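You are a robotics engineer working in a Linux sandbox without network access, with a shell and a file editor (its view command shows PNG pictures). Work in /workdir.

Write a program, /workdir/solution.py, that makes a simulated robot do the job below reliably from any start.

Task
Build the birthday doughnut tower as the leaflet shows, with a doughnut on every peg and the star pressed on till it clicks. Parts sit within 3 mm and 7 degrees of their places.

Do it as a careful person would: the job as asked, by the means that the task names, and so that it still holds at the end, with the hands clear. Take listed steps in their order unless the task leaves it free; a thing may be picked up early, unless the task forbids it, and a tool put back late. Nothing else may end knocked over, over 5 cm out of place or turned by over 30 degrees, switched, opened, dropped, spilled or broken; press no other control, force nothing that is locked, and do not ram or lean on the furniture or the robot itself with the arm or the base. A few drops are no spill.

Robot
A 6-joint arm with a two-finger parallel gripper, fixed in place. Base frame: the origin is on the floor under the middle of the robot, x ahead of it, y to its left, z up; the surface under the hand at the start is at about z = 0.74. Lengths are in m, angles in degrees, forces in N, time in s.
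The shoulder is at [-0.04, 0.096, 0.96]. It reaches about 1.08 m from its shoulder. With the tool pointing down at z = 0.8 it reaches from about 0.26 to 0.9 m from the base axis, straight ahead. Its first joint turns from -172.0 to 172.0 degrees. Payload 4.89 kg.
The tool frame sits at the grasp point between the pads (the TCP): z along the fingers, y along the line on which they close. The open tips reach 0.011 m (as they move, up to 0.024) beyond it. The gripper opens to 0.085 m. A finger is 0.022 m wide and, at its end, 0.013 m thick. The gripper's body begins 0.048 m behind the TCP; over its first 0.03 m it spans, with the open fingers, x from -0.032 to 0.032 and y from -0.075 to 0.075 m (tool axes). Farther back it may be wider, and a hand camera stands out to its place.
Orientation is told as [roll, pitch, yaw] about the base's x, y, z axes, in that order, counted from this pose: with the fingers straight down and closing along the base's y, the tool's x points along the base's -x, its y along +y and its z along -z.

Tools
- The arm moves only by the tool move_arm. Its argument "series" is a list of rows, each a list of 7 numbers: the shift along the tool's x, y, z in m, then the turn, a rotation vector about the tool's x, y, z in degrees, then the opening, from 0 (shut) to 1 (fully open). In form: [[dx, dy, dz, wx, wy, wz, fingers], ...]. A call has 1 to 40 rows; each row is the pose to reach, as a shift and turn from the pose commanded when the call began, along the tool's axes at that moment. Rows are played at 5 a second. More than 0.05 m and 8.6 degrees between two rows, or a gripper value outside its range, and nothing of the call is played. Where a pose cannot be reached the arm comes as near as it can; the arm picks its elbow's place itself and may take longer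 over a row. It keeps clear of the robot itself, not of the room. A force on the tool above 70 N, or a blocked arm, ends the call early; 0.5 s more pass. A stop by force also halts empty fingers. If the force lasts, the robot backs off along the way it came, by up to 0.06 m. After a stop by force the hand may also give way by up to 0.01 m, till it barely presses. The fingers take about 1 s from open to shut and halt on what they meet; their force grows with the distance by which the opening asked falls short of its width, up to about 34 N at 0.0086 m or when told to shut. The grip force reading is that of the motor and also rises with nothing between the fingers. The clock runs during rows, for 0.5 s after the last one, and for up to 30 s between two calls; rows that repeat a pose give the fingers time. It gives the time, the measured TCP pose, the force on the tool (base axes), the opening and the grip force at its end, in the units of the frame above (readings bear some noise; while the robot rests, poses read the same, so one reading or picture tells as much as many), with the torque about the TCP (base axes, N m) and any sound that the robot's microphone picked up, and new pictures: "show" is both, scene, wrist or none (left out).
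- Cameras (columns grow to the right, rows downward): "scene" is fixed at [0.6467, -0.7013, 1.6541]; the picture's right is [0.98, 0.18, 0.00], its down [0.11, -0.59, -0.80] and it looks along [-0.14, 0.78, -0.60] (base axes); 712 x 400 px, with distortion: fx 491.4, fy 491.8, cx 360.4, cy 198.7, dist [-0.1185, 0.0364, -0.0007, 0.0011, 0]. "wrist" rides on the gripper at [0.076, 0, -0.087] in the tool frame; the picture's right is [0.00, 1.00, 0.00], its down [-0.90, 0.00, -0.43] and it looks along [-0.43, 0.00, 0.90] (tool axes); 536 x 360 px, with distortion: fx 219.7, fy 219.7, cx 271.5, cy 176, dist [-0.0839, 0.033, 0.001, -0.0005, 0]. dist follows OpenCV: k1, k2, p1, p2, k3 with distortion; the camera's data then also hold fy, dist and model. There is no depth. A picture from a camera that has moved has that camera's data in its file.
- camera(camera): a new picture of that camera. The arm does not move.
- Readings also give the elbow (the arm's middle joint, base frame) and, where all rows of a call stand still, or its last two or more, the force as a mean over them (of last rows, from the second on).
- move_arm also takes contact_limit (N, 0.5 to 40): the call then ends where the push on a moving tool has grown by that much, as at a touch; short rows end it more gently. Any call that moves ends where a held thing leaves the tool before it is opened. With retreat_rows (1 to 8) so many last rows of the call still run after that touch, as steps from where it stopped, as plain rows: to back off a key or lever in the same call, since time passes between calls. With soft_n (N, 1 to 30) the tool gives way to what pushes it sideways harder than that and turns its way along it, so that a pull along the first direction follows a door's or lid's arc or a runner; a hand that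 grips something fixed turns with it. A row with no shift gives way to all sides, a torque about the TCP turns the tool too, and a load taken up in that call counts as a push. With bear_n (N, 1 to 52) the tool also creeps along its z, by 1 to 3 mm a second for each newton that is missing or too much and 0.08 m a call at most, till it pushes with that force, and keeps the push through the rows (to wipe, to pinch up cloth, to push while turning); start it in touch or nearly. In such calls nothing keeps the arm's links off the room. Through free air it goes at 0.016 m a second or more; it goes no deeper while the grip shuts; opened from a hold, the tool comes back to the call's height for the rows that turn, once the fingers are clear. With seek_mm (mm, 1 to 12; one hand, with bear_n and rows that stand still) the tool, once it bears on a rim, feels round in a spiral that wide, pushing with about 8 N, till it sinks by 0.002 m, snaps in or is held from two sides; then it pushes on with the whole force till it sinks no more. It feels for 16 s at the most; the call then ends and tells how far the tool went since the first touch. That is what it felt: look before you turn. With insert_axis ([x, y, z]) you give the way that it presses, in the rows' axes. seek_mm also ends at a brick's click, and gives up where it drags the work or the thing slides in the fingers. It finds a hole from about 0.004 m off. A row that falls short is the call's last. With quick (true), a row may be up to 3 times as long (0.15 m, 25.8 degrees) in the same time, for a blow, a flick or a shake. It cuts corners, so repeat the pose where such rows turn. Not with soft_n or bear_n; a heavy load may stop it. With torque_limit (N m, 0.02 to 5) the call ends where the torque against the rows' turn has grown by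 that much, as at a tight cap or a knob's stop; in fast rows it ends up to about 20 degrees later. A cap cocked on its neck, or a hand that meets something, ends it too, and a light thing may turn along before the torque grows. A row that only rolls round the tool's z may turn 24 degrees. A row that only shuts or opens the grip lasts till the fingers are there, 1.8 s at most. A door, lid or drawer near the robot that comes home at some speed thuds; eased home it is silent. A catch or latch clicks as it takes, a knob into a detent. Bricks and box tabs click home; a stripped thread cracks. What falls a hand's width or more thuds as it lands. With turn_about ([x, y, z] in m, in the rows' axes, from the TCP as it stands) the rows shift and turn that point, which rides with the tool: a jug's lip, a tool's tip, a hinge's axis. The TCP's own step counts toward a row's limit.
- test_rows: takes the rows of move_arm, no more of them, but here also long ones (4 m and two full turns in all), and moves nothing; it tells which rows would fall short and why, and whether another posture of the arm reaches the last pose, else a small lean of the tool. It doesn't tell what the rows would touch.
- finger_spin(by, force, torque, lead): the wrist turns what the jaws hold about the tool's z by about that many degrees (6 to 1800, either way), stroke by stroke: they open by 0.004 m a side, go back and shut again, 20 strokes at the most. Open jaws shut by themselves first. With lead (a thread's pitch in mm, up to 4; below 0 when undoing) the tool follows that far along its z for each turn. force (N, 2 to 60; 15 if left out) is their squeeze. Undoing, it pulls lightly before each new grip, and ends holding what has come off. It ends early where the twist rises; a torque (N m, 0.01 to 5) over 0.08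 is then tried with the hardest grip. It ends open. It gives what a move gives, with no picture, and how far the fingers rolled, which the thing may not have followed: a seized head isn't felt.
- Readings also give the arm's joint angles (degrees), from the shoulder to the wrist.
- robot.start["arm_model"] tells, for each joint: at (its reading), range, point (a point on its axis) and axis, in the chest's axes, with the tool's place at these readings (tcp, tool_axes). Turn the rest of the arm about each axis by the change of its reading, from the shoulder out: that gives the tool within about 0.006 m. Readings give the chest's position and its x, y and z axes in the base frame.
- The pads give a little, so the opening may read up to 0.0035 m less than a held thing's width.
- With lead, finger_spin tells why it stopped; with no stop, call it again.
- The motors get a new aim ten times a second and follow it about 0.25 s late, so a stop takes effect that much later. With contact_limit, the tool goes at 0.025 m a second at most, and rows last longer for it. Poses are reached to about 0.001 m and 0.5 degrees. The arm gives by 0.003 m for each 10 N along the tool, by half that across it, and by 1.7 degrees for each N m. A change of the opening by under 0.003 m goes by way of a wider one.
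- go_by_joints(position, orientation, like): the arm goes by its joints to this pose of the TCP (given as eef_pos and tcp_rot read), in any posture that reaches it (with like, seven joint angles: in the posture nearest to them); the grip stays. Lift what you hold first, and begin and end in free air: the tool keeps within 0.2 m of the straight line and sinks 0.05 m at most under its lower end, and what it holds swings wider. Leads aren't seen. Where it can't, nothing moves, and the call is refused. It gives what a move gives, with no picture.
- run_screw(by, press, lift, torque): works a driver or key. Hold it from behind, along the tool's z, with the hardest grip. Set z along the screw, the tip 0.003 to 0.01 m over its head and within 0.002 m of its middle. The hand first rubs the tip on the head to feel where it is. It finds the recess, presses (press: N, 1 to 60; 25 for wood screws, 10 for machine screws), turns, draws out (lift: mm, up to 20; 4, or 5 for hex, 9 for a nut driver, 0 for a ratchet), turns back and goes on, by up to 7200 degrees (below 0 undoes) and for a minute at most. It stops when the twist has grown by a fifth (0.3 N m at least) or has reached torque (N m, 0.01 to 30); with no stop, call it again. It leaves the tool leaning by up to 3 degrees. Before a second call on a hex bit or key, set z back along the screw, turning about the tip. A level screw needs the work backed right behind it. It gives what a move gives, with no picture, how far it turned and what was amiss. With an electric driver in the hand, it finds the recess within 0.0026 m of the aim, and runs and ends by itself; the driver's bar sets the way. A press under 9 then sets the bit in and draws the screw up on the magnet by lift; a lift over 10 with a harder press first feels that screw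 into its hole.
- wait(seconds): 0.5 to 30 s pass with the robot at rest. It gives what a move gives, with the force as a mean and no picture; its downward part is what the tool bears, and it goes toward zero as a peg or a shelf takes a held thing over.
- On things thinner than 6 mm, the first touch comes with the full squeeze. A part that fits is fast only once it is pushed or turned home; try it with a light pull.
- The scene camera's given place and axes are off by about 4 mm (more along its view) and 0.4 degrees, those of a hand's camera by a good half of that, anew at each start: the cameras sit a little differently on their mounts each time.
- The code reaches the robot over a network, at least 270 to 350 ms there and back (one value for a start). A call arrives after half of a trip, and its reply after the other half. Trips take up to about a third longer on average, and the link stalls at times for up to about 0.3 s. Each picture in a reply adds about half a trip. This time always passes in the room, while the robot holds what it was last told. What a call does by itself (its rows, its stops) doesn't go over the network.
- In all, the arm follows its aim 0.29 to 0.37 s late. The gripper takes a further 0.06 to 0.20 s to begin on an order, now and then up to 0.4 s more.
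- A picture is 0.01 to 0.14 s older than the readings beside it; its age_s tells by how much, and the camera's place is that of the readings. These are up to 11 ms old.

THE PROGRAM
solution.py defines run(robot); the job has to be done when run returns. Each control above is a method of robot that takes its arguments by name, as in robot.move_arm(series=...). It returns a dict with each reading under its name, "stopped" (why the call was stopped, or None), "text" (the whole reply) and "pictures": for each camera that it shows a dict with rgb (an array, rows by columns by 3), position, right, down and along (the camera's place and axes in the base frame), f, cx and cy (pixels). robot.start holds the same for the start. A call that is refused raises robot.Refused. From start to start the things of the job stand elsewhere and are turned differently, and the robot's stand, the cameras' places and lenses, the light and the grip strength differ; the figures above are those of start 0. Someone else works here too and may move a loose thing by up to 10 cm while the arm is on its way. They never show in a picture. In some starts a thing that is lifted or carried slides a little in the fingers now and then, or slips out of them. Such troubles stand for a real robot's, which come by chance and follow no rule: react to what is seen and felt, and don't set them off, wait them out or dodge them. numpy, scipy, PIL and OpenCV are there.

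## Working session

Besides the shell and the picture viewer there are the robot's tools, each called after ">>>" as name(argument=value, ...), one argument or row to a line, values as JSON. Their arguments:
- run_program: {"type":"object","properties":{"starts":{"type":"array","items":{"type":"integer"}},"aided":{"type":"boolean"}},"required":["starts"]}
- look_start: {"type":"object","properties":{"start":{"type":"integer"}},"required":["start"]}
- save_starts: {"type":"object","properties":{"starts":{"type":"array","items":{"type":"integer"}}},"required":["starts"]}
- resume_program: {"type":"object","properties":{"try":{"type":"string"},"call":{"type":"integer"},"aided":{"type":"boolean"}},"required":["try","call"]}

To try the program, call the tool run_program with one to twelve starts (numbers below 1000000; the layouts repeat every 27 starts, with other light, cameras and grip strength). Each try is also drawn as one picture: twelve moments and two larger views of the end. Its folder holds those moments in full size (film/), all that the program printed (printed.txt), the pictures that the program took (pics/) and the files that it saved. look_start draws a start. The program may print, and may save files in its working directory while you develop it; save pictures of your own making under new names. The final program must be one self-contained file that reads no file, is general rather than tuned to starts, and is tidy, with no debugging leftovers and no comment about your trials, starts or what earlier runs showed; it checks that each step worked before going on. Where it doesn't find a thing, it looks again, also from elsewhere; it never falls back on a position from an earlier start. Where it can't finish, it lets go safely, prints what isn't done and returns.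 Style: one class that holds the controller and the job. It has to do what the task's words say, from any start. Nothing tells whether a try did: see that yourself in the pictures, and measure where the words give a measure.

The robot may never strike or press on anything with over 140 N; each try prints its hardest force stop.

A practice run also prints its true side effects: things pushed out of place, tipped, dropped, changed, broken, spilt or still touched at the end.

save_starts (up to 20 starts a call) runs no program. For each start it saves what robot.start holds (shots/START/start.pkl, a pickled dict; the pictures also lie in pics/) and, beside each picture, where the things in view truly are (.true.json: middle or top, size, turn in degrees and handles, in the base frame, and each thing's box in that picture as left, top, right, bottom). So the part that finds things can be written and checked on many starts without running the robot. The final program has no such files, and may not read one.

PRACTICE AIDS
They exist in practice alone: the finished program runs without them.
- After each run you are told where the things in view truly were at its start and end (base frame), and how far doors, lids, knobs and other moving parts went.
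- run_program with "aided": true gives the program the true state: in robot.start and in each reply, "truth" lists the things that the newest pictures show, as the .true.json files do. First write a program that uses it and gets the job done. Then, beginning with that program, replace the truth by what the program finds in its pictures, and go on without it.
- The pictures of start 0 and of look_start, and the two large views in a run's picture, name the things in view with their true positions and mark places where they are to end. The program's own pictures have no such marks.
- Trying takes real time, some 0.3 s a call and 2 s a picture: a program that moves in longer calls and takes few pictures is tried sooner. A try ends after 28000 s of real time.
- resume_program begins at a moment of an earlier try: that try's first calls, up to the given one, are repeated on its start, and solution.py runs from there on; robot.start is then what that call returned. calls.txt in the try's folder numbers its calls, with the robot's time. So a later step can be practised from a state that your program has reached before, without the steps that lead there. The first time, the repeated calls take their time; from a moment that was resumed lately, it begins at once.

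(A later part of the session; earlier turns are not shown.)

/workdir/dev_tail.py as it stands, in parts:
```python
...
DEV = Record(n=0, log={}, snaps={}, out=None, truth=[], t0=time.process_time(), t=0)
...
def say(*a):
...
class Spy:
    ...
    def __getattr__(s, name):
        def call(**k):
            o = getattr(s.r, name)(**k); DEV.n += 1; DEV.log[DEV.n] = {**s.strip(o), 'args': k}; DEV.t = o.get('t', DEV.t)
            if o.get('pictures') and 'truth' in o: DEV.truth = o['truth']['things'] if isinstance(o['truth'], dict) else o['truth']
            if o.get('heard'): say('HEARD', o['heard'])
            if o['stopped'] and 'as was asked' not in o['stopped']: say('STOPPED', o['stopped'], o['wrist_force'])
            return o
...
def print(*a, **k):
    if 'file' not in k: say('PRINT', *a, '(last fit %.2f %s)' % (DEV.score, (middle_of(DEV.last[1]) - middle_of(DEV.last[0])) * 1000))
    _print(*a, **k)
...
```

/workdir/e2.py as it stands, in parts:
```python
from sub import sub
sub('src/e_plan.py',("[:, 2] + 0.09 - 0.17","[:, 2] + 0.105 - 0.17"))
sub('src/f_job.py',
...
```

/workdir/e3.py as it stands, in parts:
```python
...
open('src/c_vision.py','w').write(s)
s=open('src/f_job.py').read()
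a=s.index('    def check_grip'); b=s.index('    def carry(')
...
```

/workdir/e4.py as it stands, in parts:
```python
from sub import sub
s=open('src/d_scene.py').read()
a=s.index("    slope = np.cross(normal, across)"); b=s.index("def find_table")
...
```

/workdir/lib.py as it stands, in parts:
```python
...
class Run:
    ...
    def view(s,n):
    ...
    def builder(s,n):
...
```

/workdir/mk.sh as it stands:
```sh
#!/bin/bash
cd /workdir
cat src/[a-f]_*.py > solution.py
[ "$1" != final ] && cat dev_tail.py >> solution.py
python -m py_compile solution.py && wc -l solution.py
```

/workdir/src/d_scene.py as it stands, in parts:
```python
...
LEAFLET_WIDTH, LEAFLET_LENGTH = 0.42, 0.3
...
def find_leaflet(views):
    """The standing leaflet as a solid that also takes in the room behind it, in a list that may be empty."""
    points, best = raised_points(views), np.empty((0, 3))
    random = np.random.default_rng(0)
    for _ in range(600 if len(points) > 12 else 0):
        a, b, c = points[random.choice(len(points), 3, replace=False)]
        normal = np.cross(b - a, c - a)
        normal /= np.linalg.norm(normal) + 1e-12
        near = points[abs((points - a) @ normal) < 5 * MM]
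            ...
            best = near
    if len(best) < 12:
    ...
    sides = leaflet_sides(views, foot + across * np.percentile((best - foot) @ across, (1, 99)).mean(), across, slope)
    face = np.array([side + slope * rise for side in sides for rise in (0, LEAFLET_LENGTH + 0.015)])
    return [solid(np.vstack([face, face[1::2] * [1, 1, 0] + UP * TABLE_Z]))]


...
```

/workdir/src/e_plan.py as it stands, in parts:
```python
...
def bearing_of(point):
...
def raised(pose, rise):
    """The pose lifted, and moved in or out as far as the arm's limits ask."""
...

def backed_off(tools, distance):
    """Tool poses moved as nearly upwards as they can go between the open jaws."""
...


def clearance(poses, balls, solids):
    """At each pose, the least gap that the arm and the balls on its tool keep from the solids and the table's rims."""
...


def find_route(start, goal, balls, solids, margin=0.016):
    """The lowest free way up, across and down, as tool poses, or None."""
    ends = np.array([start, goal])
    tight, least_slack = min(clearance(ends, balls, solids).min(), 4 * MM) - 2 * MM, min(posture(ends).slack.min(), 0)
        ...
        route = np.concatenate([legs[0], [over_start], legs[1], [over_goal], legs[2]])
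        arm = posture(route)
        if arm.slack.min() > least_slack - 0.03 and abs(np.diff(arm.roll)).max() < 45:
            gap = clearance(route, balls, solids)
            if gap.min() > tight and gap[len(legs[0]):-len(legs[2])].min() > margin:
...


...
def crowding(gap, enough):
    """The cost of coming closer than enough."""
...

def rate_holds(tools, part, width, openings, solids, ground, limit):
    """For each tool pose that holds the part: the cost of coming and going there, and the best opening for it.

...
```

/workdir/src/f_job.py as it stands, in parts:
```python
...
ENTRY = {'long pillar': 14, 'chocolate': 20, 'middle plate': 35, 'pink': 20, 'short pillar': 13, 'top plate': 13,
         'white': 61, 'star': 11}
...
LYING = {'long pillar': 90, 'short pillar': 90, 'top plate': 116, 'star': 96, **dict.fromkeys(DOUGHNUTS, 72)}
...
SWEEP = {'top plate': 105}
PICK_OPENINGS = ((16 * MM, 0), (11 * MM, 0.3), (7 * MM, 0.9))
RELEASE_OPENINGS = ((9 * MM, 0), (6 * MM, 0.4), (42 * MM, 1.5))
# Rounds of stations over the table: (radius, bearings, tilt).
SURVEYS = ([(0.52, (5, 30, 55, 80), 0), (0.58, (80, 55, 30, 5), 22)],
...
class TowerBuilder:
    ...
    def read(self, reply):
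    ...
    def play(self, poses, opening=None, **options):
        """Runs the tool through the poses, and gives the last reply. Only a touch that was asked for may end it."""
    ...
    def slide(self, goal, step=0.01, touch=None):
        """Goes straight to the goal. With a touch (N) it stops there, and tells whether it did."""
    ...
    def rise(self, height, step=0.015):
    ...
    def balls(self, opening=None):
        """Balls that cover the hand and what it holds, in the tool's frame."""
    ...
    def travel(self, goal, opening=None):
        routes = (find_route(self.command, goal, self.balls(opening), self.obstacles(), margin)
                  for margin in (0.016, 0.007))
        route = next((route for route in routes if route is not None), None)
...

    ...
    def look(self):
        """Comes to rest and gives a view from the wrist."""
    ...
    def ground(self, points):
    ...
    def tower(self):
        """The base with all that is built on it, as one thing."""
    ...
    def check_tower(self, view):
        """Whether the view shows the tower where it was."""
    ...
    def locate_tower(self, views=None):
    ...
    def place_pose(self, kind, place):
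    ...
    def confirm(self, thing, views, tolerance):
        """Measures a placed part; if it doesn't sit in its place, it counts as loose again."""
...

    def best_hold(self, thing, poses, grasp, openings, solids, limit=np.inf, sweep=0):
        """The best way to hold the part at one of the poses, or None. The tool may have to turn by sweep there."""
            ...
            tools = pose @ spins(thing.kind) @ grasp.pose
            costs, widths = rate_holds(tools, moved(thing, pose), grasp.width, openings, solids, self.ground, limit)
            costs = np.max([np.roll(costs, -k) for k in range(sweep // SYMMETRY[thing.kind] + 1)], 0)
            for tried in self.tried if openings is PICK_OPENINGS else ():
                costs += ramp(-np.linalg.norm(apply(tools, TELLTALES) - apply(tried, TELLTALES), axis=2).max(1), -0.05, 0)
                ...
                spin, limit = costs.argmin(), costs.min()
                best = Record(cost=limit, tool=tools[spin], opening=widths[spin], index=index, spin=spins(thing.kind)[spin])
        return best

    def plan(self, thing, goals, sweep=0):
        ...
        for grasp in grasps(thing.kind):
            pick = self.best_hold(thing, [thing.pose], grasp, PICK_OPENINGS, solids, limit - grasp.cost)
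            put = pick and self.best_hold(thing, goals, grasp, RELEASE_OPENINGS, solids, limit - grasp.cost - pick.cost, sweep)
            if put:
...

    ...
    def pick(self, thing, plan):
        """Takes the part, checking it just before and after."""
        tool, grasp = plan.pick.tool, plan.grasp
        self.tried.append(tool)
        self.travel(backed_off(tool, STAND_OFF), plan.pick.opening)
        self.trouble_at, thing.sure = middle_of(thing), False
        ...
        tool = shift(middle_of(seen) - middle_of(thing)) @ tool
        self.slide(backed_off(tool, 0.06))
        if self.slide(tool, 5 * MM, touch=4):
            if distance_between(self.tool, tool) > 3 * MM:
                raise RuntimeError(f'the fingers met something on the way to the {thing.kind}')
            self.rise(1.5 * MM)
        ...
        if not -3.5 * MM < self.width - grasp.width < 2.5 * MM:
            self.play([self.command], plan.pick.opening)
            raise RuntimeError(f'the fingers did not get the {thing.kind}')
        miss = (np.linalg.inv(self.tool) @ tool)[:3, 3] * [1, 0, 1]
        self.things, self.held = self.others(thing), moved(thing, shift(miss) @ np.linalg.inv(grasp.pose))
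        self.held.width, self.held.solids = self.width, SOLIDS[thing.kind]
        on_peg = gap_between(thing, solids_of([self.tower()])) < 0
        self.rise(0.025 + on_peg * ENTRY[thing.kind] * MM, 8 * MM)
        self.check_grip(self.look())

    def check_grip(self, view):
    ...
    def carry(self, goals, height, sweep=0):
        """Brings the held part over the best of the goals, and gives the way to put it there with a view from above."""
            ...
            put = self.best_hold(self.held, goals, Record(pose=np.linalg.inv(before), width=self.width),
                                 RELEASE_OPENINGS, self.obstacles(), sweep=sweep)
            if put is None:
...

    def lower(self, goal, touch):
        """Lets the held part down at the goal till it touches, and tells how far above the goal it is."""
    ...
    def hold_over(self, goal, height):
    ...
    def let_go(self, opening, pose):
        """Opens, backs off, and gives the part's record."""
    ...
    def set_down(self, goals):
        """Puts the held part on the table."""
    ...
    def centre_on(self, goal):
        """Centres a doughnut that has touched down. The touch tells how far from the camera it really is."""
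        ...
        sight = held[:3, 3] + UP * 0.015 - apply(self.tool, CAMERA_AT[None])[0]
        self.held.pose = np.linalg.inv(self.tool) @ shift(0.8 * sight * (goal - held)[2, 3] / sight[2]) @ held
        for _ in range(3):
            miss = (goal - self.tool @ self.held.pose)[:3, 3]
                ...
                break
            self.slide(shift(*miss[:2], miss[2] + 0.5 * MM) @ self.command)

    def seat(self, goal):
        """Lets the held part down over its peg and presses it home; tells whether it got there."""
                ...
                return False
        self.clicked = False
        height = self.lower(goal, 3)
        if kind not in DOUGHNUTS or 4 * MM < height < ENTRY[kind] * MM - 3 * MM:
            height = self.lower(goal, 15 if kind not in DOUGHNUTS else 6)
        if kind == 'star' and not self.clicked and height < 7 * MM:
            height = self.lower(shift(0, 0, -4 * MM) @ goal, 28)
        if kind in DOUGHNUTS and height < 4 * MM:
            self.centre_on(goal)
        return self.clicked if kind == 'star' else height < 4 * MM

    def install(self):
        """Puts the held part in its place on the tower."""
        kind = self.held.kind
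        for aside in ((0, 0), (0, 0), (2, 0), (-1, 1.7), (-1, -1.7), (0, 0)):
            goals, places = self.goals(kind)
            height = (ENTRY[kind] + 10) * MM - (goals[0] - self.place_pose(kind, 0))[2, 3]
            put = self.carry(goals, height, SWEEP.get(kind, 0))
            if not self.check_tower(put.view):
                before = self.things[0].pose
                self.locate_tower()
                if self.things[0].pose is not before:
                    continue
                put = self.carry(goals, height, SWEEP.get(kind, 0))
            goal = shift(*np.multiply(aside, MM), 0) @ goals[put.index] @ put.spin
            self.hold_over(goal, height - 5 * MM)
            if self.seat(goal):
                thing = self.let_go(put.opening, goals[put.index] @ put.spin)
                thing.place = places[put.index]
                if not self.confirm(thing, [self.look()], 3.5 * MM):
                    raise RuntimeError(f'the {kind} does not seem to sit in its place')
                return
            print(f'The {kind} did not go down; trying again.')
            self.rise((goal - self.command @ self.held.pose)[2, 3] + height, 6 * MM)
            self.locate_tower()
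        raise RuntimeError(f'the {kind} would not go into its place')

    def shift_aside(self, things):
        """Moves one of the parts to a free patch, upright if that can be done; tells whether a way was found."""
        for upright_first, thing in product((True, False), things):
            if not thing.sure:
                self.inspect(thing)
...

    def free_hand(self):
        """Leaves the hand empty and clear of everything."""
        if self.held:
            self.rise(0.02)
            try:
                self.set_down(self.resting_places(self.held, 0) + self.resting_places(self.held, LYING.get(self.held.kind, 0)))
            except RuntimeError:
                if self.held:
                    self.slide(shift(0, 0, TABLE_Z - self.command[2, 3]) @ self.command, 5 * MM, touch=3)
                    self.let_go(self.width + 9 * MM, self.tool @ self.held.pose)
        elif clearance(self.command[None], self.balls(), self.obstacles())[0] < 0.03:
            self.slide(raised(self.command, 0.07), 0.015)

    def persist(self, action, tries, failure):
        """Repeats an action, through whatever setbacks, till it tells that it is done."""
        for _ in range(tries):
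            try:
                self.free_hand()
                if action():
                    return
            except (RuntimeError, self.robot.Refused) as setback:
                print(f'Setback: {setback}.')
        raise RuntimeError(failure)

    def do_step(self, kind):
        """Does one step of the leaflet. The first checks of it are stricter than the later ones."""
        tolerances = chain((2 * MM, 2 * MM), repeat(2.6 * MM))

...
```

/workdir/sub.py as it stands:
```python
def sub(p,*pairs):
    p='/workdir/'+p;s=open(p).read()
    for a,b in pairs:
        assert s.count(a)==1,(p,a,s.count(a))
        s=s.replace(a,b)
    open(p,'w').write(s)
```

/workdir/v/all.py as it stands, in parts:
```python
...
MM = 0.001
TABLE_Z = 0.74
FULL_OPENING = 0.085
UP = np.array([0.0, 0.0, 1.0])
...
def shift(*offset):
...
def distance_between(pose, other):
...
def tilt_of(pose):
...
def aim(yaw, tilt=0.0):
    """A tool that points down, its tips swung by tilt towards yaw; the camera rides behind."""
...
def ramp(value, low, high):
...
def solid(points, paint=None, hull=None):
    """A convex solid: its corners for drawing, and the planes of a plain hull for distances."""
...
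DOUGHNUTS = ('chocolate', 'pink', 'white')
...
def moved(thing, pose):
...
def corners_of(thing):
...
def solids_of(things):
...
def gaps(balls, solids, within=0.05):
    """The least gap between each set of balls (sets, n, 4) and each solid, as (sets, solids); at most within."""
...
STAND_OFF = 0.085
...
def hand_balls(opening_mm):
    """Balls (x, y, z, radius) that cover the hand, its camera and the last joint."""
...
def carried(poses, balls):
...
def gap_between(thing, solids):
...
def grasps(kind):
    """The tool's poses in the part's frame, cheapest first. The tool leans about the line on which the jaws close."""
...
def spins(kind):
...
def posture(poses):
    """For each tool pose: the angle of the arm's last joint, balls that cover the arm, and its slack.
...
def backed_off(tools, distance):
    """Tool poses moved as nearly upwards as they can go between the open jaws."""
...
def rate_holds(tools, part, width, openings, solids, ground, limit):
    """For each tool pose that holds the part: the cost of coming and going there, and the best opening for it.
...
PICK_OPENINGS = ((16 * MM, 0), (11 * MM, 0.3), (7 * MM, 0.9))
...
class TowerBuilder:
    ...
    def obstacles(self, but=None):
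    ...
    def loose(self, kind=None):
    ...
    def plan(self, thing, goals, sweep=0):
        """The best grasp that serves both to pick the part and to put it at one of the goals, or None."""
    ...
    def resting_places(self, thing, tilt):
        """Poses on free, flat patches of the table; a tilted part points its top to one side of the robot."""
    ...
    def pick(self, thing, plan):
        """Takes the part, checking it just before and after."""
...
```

View /workdir/v/a.png

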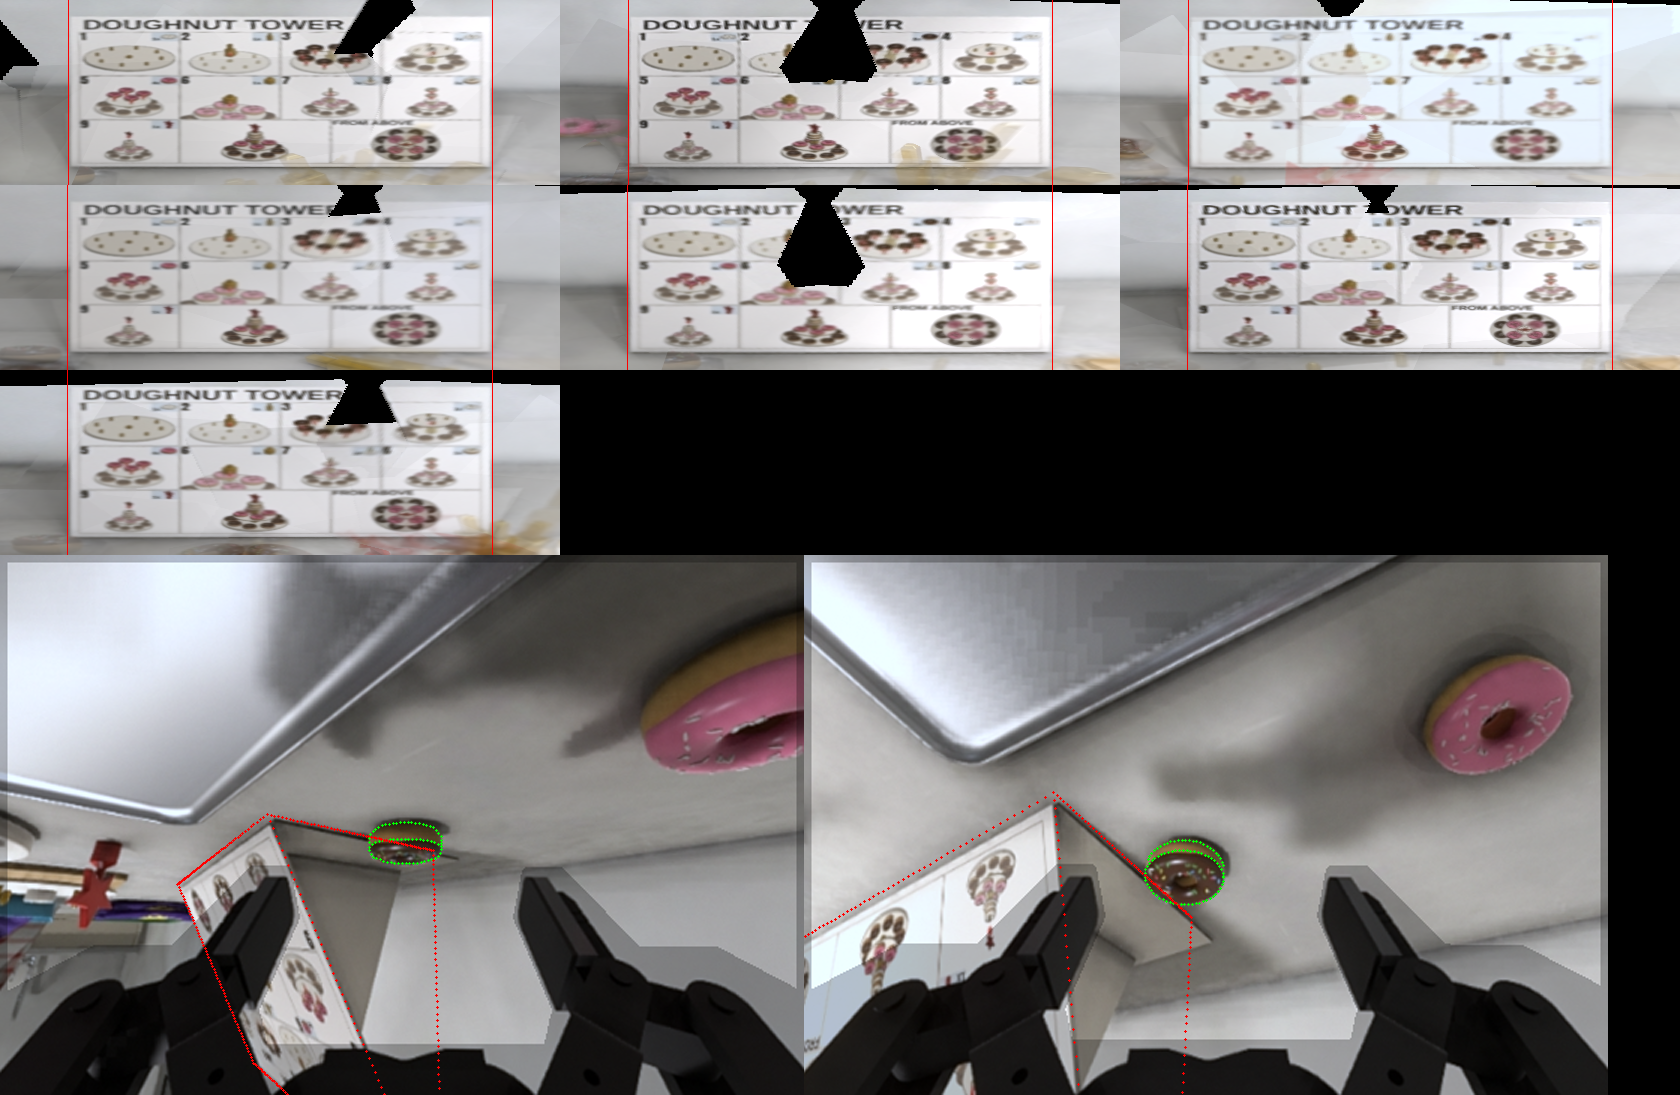

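```bash
cd /workdir && python - <<'E'
from sub import sub
sub('src/d_scene.py',("""    face = np.array([side + slope * rise for side in sides for rise in (0, LEAFLET_LENGTH + 0.015)])
    return [solid(np.vstack([face, face[1::2] * [1, 1, 0] + UP * TABLE_Z]))]
""","""    return [solid([side + along * way + depth * thickness for side in sides for along in (0, length) for depth in (0, 1)])
            for way, length, thickness in ((slope, LEAFLET_LENGTH + 0.012, -8 * MM * normal),
                                           (np.cross(UP, across), 0.2, 5 * MM * UP))]
"""),("The standing leaflet as a solid that also takes in the room behind it, in a list that may be empty.","The leaning leaflet and the foot that it stands on, as solids; none if it isn't seen."))
E
cat > t20.py <<'E'
from lib import *
R=Run('012_start8'); ns=[n for n in sorted(R.snaps)][:12]; views=[R.view(n) for n in ns]
b=R.builder(220); L=find_leaflet(views); print([l.points.mean(0) for l in L]); b.room=L+b.room[1:]; t=b.loose('chocolate')[0]
pickle.dump(b,open('v/b8.pkl','wb')) if 0 else 0
for goals in (b.goals('chocolate')[0],b.resting_places(t,0)):
    p=b.plan(t,goals); print(p and (p.grasp.cost,p.pick.cost,p.put.cost,180-tilt_of(p.pick.tool),p.pick.opening))
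best=[]
for g in grasps('chocolate'):
    tools=t.pose@spins('chocolate')@g.pose
    a=posture(tools).slack; top=posture(backed_off(tools,STAND_OFF)).slack
    hand=carried(tools,hand_balls(62)); gl=gaps(np.concatenate([hand,posture(tools).balls],1),L).min(1); low=(hand[...,2]-hand[...,3]).min(1)-TABLE_Z
    for i in np.flatnonzero((a>0)&(low>.001)): best.append((gl[i]*1000,a[i],top[i],low[i]*1000,180-tilt_of(tools[i]),np.degrees(np.arctan2(tools[i][1,2],tools[i][0,2])),tools[i][2,0],g.cost))
best.sort(reverse=True); print(np.array(best[:12]))
E
OMP_NUM_THREADS=1 python t20.py
```

```text
[array([0.85, 0.63, 0.87]), array([0.86, 0.64, 0.74])]
None
None
[[ 4.71  0.43  0.64  1.51 52.5   6.93  0.79  2.25]
 [ 4.32  0.28  0.58  5.36 60.    6.93  0.87  2.92]
 [ 4.24  0.4   0.6   5.47 52.5   6.93  0.79  2.67]
 [ 4.15  0.3   0.58  1.03 60.    6.93  0.87  2.5 ]
 [ 2.99  0.41  0.52  2.17 45.    6.93  0.71  2.  ]
 [ 2.99  0.41  0.52  2.17 45.    6.93 -0.71  2.  ]
 [ 2.88  0.37  0.56  3.95 52.5   6.93  0.79  2.17]
 [ 2.84  0.25  0.54  4.11 60.    6.93  0.87  2.42]
 [ 0.56  0.36  0.46  5.7  45.    6.93  0.71  2.42]
 [ 0.56  0.36  0.46  5.7  45.    6.93 -0.71  2.42]
 [-0.26  0.06  0.06  5.35 67.5  16.93  0.92  3.17]
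 [-0.64  0.24  0.26  3.   37.5   6.93  0.61  1.75]]
```

```bash
cd /workdir && cat >> t20.py <<'E'
sol=b.obstacles(but=t)
for g in grasps('chocolate'):
    tools=t.pose@spins('chocolate')@g.pose
    a=posture(tools).slack
    hand=carried(tools,hand_balls(62)); gl=gaps(np.concatenate([hand,posture(tools).balls],1),L).min(1); low=(hand[...,2]-hand[...,3]).min(1)-TABLE_Z
    for i in np.flatnonzero((a>0)&(low>.001)&(gl>.002)):
        way=np.array([backed_off(tools[i],d) for d in (0,.015,.04,.085)])
        G=gaps(np.concatenate([carried(way,hand_balls(62)),posture(way).balls],1),sol)
        print('%.0f'%(180-tilt_of(tools[i])),G.min(1)*1000,G.argmin(1),'own',gaps(carried(way,hand_balls(62)),solids_of([t])).min(1)*1000,'roll',posture(way).roll,'low %.1f'%(low[i]*1000),rate_holds(tools[i:i+1],t,g.width,PICK_OPENINGS,sol,b.ground,np.inf))
print(len(b.room),[s.points.mean(0) for s in b.room])
E
OMP_NUM_THREADS=1 python t20.py | tail -11
```

```text
 [-0.26  0.06  0.06  5.35 67.5  16.93  0.92  3.17]
 [-0.64  0.24  0.26  3.   37.5   6.93  0.61  1.75]]
45 [ 2.99  2.99  4.32 -0.38] [0 0 0 0] own [ 3.62  3.91 19.35 50.  ] roll [-144.31 -144.31 -144.31 -144.31] low 2.2 (array([inf]), array([0.07]))
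45 [ 2.99  2.99  4.32 -0.38] [0 0 0 0] own [ 3.62  3.91 19.35 50.  ] roll [35.69 35.69 35.69 35.69] low 2.2 (array([inf]), array([0.07]))
52 [ 2.88  2.88  3.66 -2.9 ] [0 0 0 0] own [ 3.68  3.68 21.14 50.  ] roll [-147.53 -147.53 -147.53 -147.53] low 4.0 (array([inf]), array([0.07]))
52 [ 4.04  6.33  6.33 -0.94] [54  0  0  0] own [ 3.6   3.9  18.69 50.  ] roll [-147.31 -147.31 -147.31 -147.31] low 1.5 (array([inf]), array([0.07]))
60 [-29.87 -15.34   5.35  -1.68] [52 54  0  0] own [ 3.63  3.63 21.29 50.  ] roll [-151.63 -151.63 -151.63 -151.63] low 4.1 (array([inf]), array([0.07]))
60 [-32.81 -18.28   6.72  -1.5 ] [52 54 54  0] own [ 3.59  3.64 18.21 50.  ] roll [-151.44 -151.44 -151.44 -151.44] low 1.0 (array([inf]), array([0.07]))
52 [ 4.24  4.24  4.79 -1.55] [0 0 0 0] own [ 3.62  3.92 22.66 50.  ] roll [-147.44 -147.44 -147.44 -147.44] low 5.5 (array([inf]), array([0.07]))
60 [-28.55 -14.02   6.83  -2.7 ] [52 54  0  0] own [ 3.61  3.9  22.54 50.  ] roll [-151.54 -151.54 -151.54 -151.54] low 5.4 (array([inf]), array([0.07]))
6 [array([0.85, 0.63, 0.87]), array([0.86, 0.64, 0.74]), array([ 1.02, -0.03,  0.79]), array([0.18, 1.09, 1.24]), array([1.67, 0.29, 1.24]), array([1.6 , 0.22, 1.54])]
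```

```bash
cd /workdir && cat > e5.py <<'E'
from sub import sub
def between(path,a,b,new):
    s=open(path).read(); i=s.index(a); j=s.index(b,i) if b else len(s); open(path,'w').write(s[:i]+new+s[j:])
between('src/e_plan.py','def backed_off','def clearance','''def backed_off(tools, distance, slant=0.0):
    """Tool poses moved as nearly upwards as they can go between the open jaws, or slanting back along the fingers."""
    way = (UP - tools[..., 2:3, 1] * tools[..., :3, 1]) * (1 - slant) - tools[..., :3, 2] * slant
    tools = tools.copy()
    tools[..., :3, 3] += distance * way / np.linalg.norm(way, axis=-1, keepdims=True)
    return tools


''')
between('src/e_plan.py','def rate_holds',None,'''def rate_holds(tools, part, width, manners, solids, ground, limit):
    """For each tool pose that holds the part: the cost of coming and going there, and the number of the best manner.

    A manner is the opening beyond the part's width, the slant of the way, and its cost; ground gives the height
    of the low things. Costs above the limit may be given as endless.
    """
    arm, shut = posture(tools), hand_balls(round(width / MM))
    floor = np.clip(corners_of(part)[:, 2].min(), TABLE_Z, TABLE_Z + 0.012)
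    lowest = (tools[:, 2, :3] @ shut[:, :3].T - shut[:, 3]).min(1) + tools[:, 2, 3]
    plain = crowding(lowest - floor, 4.5 * MM) + 2 * (1 + tools[:, 2, 2]) + abs(arm.roll) / 400
    plain[(arm.slack <= 0) | (tools[:, 2, 2] > 0.05) | (abs(tools[:, 2, 1]) > 0.75)] = np.inf
    costs, own = np.full((len(manners), len(tools)), np.inf), solids_of([part])
    enough = np.array([2.5] * len(own) + [5 if piece.paint == 'plate' else 10 for piece in solids] + [1]) * MM
    for row, (extra, slant, cost) in enumerate(manners):
        usable = plain + cost + 1.5 * (1 - arm.slack) ** 2 < np.minimum(costs.min(0), limit)
        if usable.any() and width + extra <= FULL_OPENING:
            stops = ((0, 0), (0.015, 0), (0.04, slant), (STAND_OFF, slant))
            way = np.concatenate([backed_off(tools[usable], *stop) for stop in stops])
            hand, arms = carried(way, hand_balls(round((width + extra) / MM))), posture(way)
            gap = gaps(np.concatenate([hand, arms.balls], 1), own + solids, 0.01).reshape(4, usable.sum(), -1).min(0)
            slack, low = arms.slack.reshape(4, -1).min(0), hand[:usable.sum()]
            strain = np.where((slack > 0) & (np.ptp(arms.roll.reshape(4, -1), axis=0) < 45), 1.5 * (1 - slack) ** 2, np.inf)
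            overlap = ramp((ground(low[..., :3]) - low[..., 2] + low[..., 3]).max(1), -3 * MM, 2 * MM)
            costs[row, usable] = plain[usable] + cost + strain + crowding(gap, enough).max(1) + 1.5 * overlap
    return costs.min(0), costs.argmin(0)
''')
sub('src/e_plan.py',
('''def find_route(start, goal, balls, solids, margin=0.016):
    """The lowest free way up, across and down, as tool poses, or None."""
''','''def find_route(start, goal, balls, solids, margin, table=None):
    """The lowest free way up, across and down, as tool poses, or None. Given a table, it keeps off its front edge."""
'''),
("""        arm = posture(route)
        if arm.slack.min() > least_slack - 0.03 and abs(np.diff(arm.roll)).max() < 45:
""","""        arm, inside = posture(route), np.ones(1) if table is None else (np.linalg.inv(table) @ route)[:, 0, 3]
        if (arm.slack.min() > least_slack - 0.03 and abs(np.diff(arm.roll)).max() < 45
                and inside.min() > min(inside[0], inside[-1], 0.1) - 0.02):
"""))
sub('src/f_job.py',
("""PICK_OPENINGS = ((16 * MM, 0), (11 * MM, 0.3), (7 * MM, 0.9))
RELEASE_OPENINGS = ((9 * MM, 0), (6 * MM, 0.4), (42 * MM, 1.5))
""","""# Manners of coming to a part and of leaving it: (opening beyond its width, slant of the way, cost).
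PICKING = ((16 * MM, 0, 0), (11 * MM, 0, 0.3), (7 * MM, 0, 0.9), (11 * MM, 0.8, 1.2), (7 * MM, 0.8, 1.8))
RELEASING = ((9 * MM, 0, 0), (6 * MM, 0, 0.4), (42 * MM, 0, 1.5))
"""),
("""        routes = (find_route(self.command, goal, self.balls(opening), self.obstacles(), margin)
""","""        routes = (find_route(self.command, goal, self.balls(opening), self.obstacles(), margin, self.held and self.table)
"""),
("def best_hold(self, thing, poses, grasp, openings,","def best_hold(self, thing, poses, grasp, manners,"),
("costs, widths = rate_holds(tools, moved(thing, pose), grasp.width, openings,","costs, choices = rate_holds(tools, moved(thing, pose), grasp.width, manners,"),
("if openings is PICK_OPENINGS else","if manners is PICKING else"),
("""                best = Record(cost=limit, tool=tools[spin], opening=widths[spin], index=index, spin=spins(thing.kind)[spin])
""","""                extra, slant, _ = manners[choices[spin]]
                best = Record(cost=limit, tool=tools[spin], opening=grasp.width + extra, slant=slant, index=index,
                              spin=spins(thing.kind)[spin])
"""),
("grasp, PICK_OPENINGS, solids","grasp, PICKING, solids"),
("grasp, RELEASE_OPENINGS, solids","grasp, RELEASING, solids"),
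("   RELEASE_OPENINGS, self.obstacles()","   RELEASING, self.obstacles()"),
("""        tool, grasp = plan.pick.tool, plan.grasp
""","""        tool, slant, grasp = plan.pick.tool, plan.pick.slant, plan.grasp
"""),
("self.travel(backed_off(tool, STAND_OFF), plan.pick.opening)","self.travel(backed_off(tool, STAND_OFF, slant), plan.pick.opening)"),
("""        self.slide(backed_off(tool, 0.06))
        if self.slide(tool, 5 * MM, touch=4):
            if distance_between(self.tool, tool) > 3 * MM:
""","""        self.slide(backed_off(tool, 0.06, slant))
        if (slant and self.slide(backed_off(tool, 0.01), 5 * MM, touch=4)) or self.slide(tool, 5 * MM, touch=4):
            if distance_between(self.tool, tool) > 3 * MM:
                self.slide(backed_off(tool, STAND_OFF, slant))
"""),
("""            self.play([self.command], plan.pick.opening)
""","""            self.play([self.command], plan.pick.opening)
            self.slide(backed_off(tool, STAND_OFF, slant))
"""),
("""        on_peg = gap_between(thing, solids_of([self.tower()])) < 0
        self.rise(0.025 + on_peg * ENTRY[thing.kind] * MM, 8 * MM)
        self.check_grip(self.look())
""","""        self.lift_clear(0.015 if slant else 0.025)
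        if slant:
            self.slide(backed_off(tool, STAND_OFF, slant))
        self.check_grip(self.look())

    def lift_clear(self, height):
        \"\"\"Lifts the held part by a height, and off its peg if it is on one.\"\"\"
        on_peg = gap_between(moved(self.held, self.tool @ self.held.pose), solids_of([self.tower()])) < 0
        self.rise(height + on_peg * ENTRY[self.held.kind] * MM, 8 * MM)
"""),
("""        self.held.pose = np.linalg.inv(self.tool) @ shift(0.8 * sight * (goal - held)[2, 3] / sight[2]) @ held
""","""        farther = sight / sight[2] * np.clip((goal - held)[2, 3], -2 * MM, 2 * MM)
        self.held.pose = np.linalg.inv(self.tool) @ shift(farther / 2) @ held
"""),
("self.slide(shift(*miss[:2], miss[2] + 0.5 * MM) @ self.command)","self.slide(shift(*miss[:2], 0.3 * MM) @ self.command)"),
("""            except (RuntimeError, self.robot.Refused) as setback:
                print(f'Setback: {setback}.')
        raise RuntimeError(failure)
""","""            except (RuntimeError, self.robot.Refused) as setback:
                print(f'Setback: {setback}.')
                setbacks.append(str(setback))
                if setbacks.count(str(setback)) > 5:
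                    break
        raise RuntimeError(failure)
"""),
("""till it tells that it is done.\"\"\"
""","""till it tells that it is done.\"\"\"
        setbacks = []
"""),
)
between('src/f_job.py',"        self.clicked = False\n        height = self.lower(goal, 3)","    def shift_aside",'''        self.clicked = False
        height = self.lower(goal, 3)
        if height > 4 * MM:
            height = self.lower(goal, 6)
        if kind in DOUGHNUTS:
            if height < 7 * MM:
                self.centre_on(goal)
            return height < 7 * MM
        if height < (ENTRY[kind] - 3) * MM:
            height = self.lower(goal, 15)
            if kind == 'star' and not self.clicked:
                self.lower(shift(0, 0, -4 * MM) @ goal, 28)
        return self.clicked if kind == 'star' else height < 4 * MM

    def install(self):
        """Puts the held part in its place on the tower."""
        kind, failures = self.held.kind, 0
        for _ in range(5):
            goals, places = self.goals(kind)
            height = (ENTRY[kind] + 10) * MM - (goals[0] - self.place_pose(kind, 0))[2, 3]
            put = self.carry(goals, height, SWEEP.get(kind, 0))
            if not self.check_tower(put.view):
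                before = self.things[0].pose
                self.locate_tower()
                if self.things[0].pose is not before:
                    continue
                put = self.carry(goals, height, SWEEP.get(kind, 0))
            goal = goals[put.index] @ put.spin
            self.hold_over(goal, height - 5 * MM)
            if self.seat(goal):
                thing = self.let_go(put.opening, goal)
                thing.place = places[put.index]
                if not self.confirm(thing, [self.look()], 4 * MM):
                    raise RuntimeError(f'the {kind} does not seem to sit in its place')
                return
            self.rise((goal - self.command @ self.held.pose)[2, 3] + height, 6 * MM)
            self.locate_tower()
            failures += 1
            if failures == 2:
                break
        raise RuntimeError(f'the {kind} would not go into its place')

''')
between('src/f_job.py',"    def free_hand","    def persist",'''    def free_hand(self):
        """Leaves the hand empty and clear of everything. A part that it holds is put on a free patch of the table."""
        if self.held:
            self.lift_clear(0.02)
            part = moved(self.held, self.tool @ self.held.pose)
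            rests = self.resting_places(part, 0)
            for goals in (rests, self.resting_places(part, LYING.get(part.kind, 0))):
                if self.held:
                    with suppress(RuntimeError):
                        self.set_down(goals)
            if self.held:
                spot = rests[0][:3, 3]
                self.travel(shift(spot + 0.09 * UP) @ aim(bearing_of(spot)))
                self.slide(shift(spot) @ aim(bearing_of(spot)), 4 * MM, touch=3)
                self.let_go(self.width + 9 * MM, self.tool @ self.held.pose)
        elif clearance(self.command[None], self.balls(), self.obstacles())[0] < 0.01:
            self.slide(raised(self.command, 0.05), 0.015)

''')
sub('dev_tail.py',("            if o.get('heard')","            if DEV.t > 2300 or DEV.prints > 8: raise KeyError('dev cap')\n            if o.get('heard')"),("t=0)","t=0, prints=0)"),("    if 'file' not in k: say(","    DEV.prints += 'file' not in k\n    if 'file' not in k: say("))
E
python e5.py && ./mk.sh && OMP_NUM_THREADS=1 python t20.py 2>&1 | head -3; grep -n "OPENINGS" src/*.py
```

```text
1649 solution.py
[array([0.85, 0.63, 0.87]), array([0.86, 0.64, 0.74])]
(np.float64(2.6666666666666665), np.float64(6.209095522203187), np.float64(2.5687718977206617), np.float64(52.49999894701375), 0.066)
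(np.float64(2.6666666666666665), np.float64(6.209095522203187), np.float64(0.9152422395684995), np.float64(52.49999894701375), 0.066)
```

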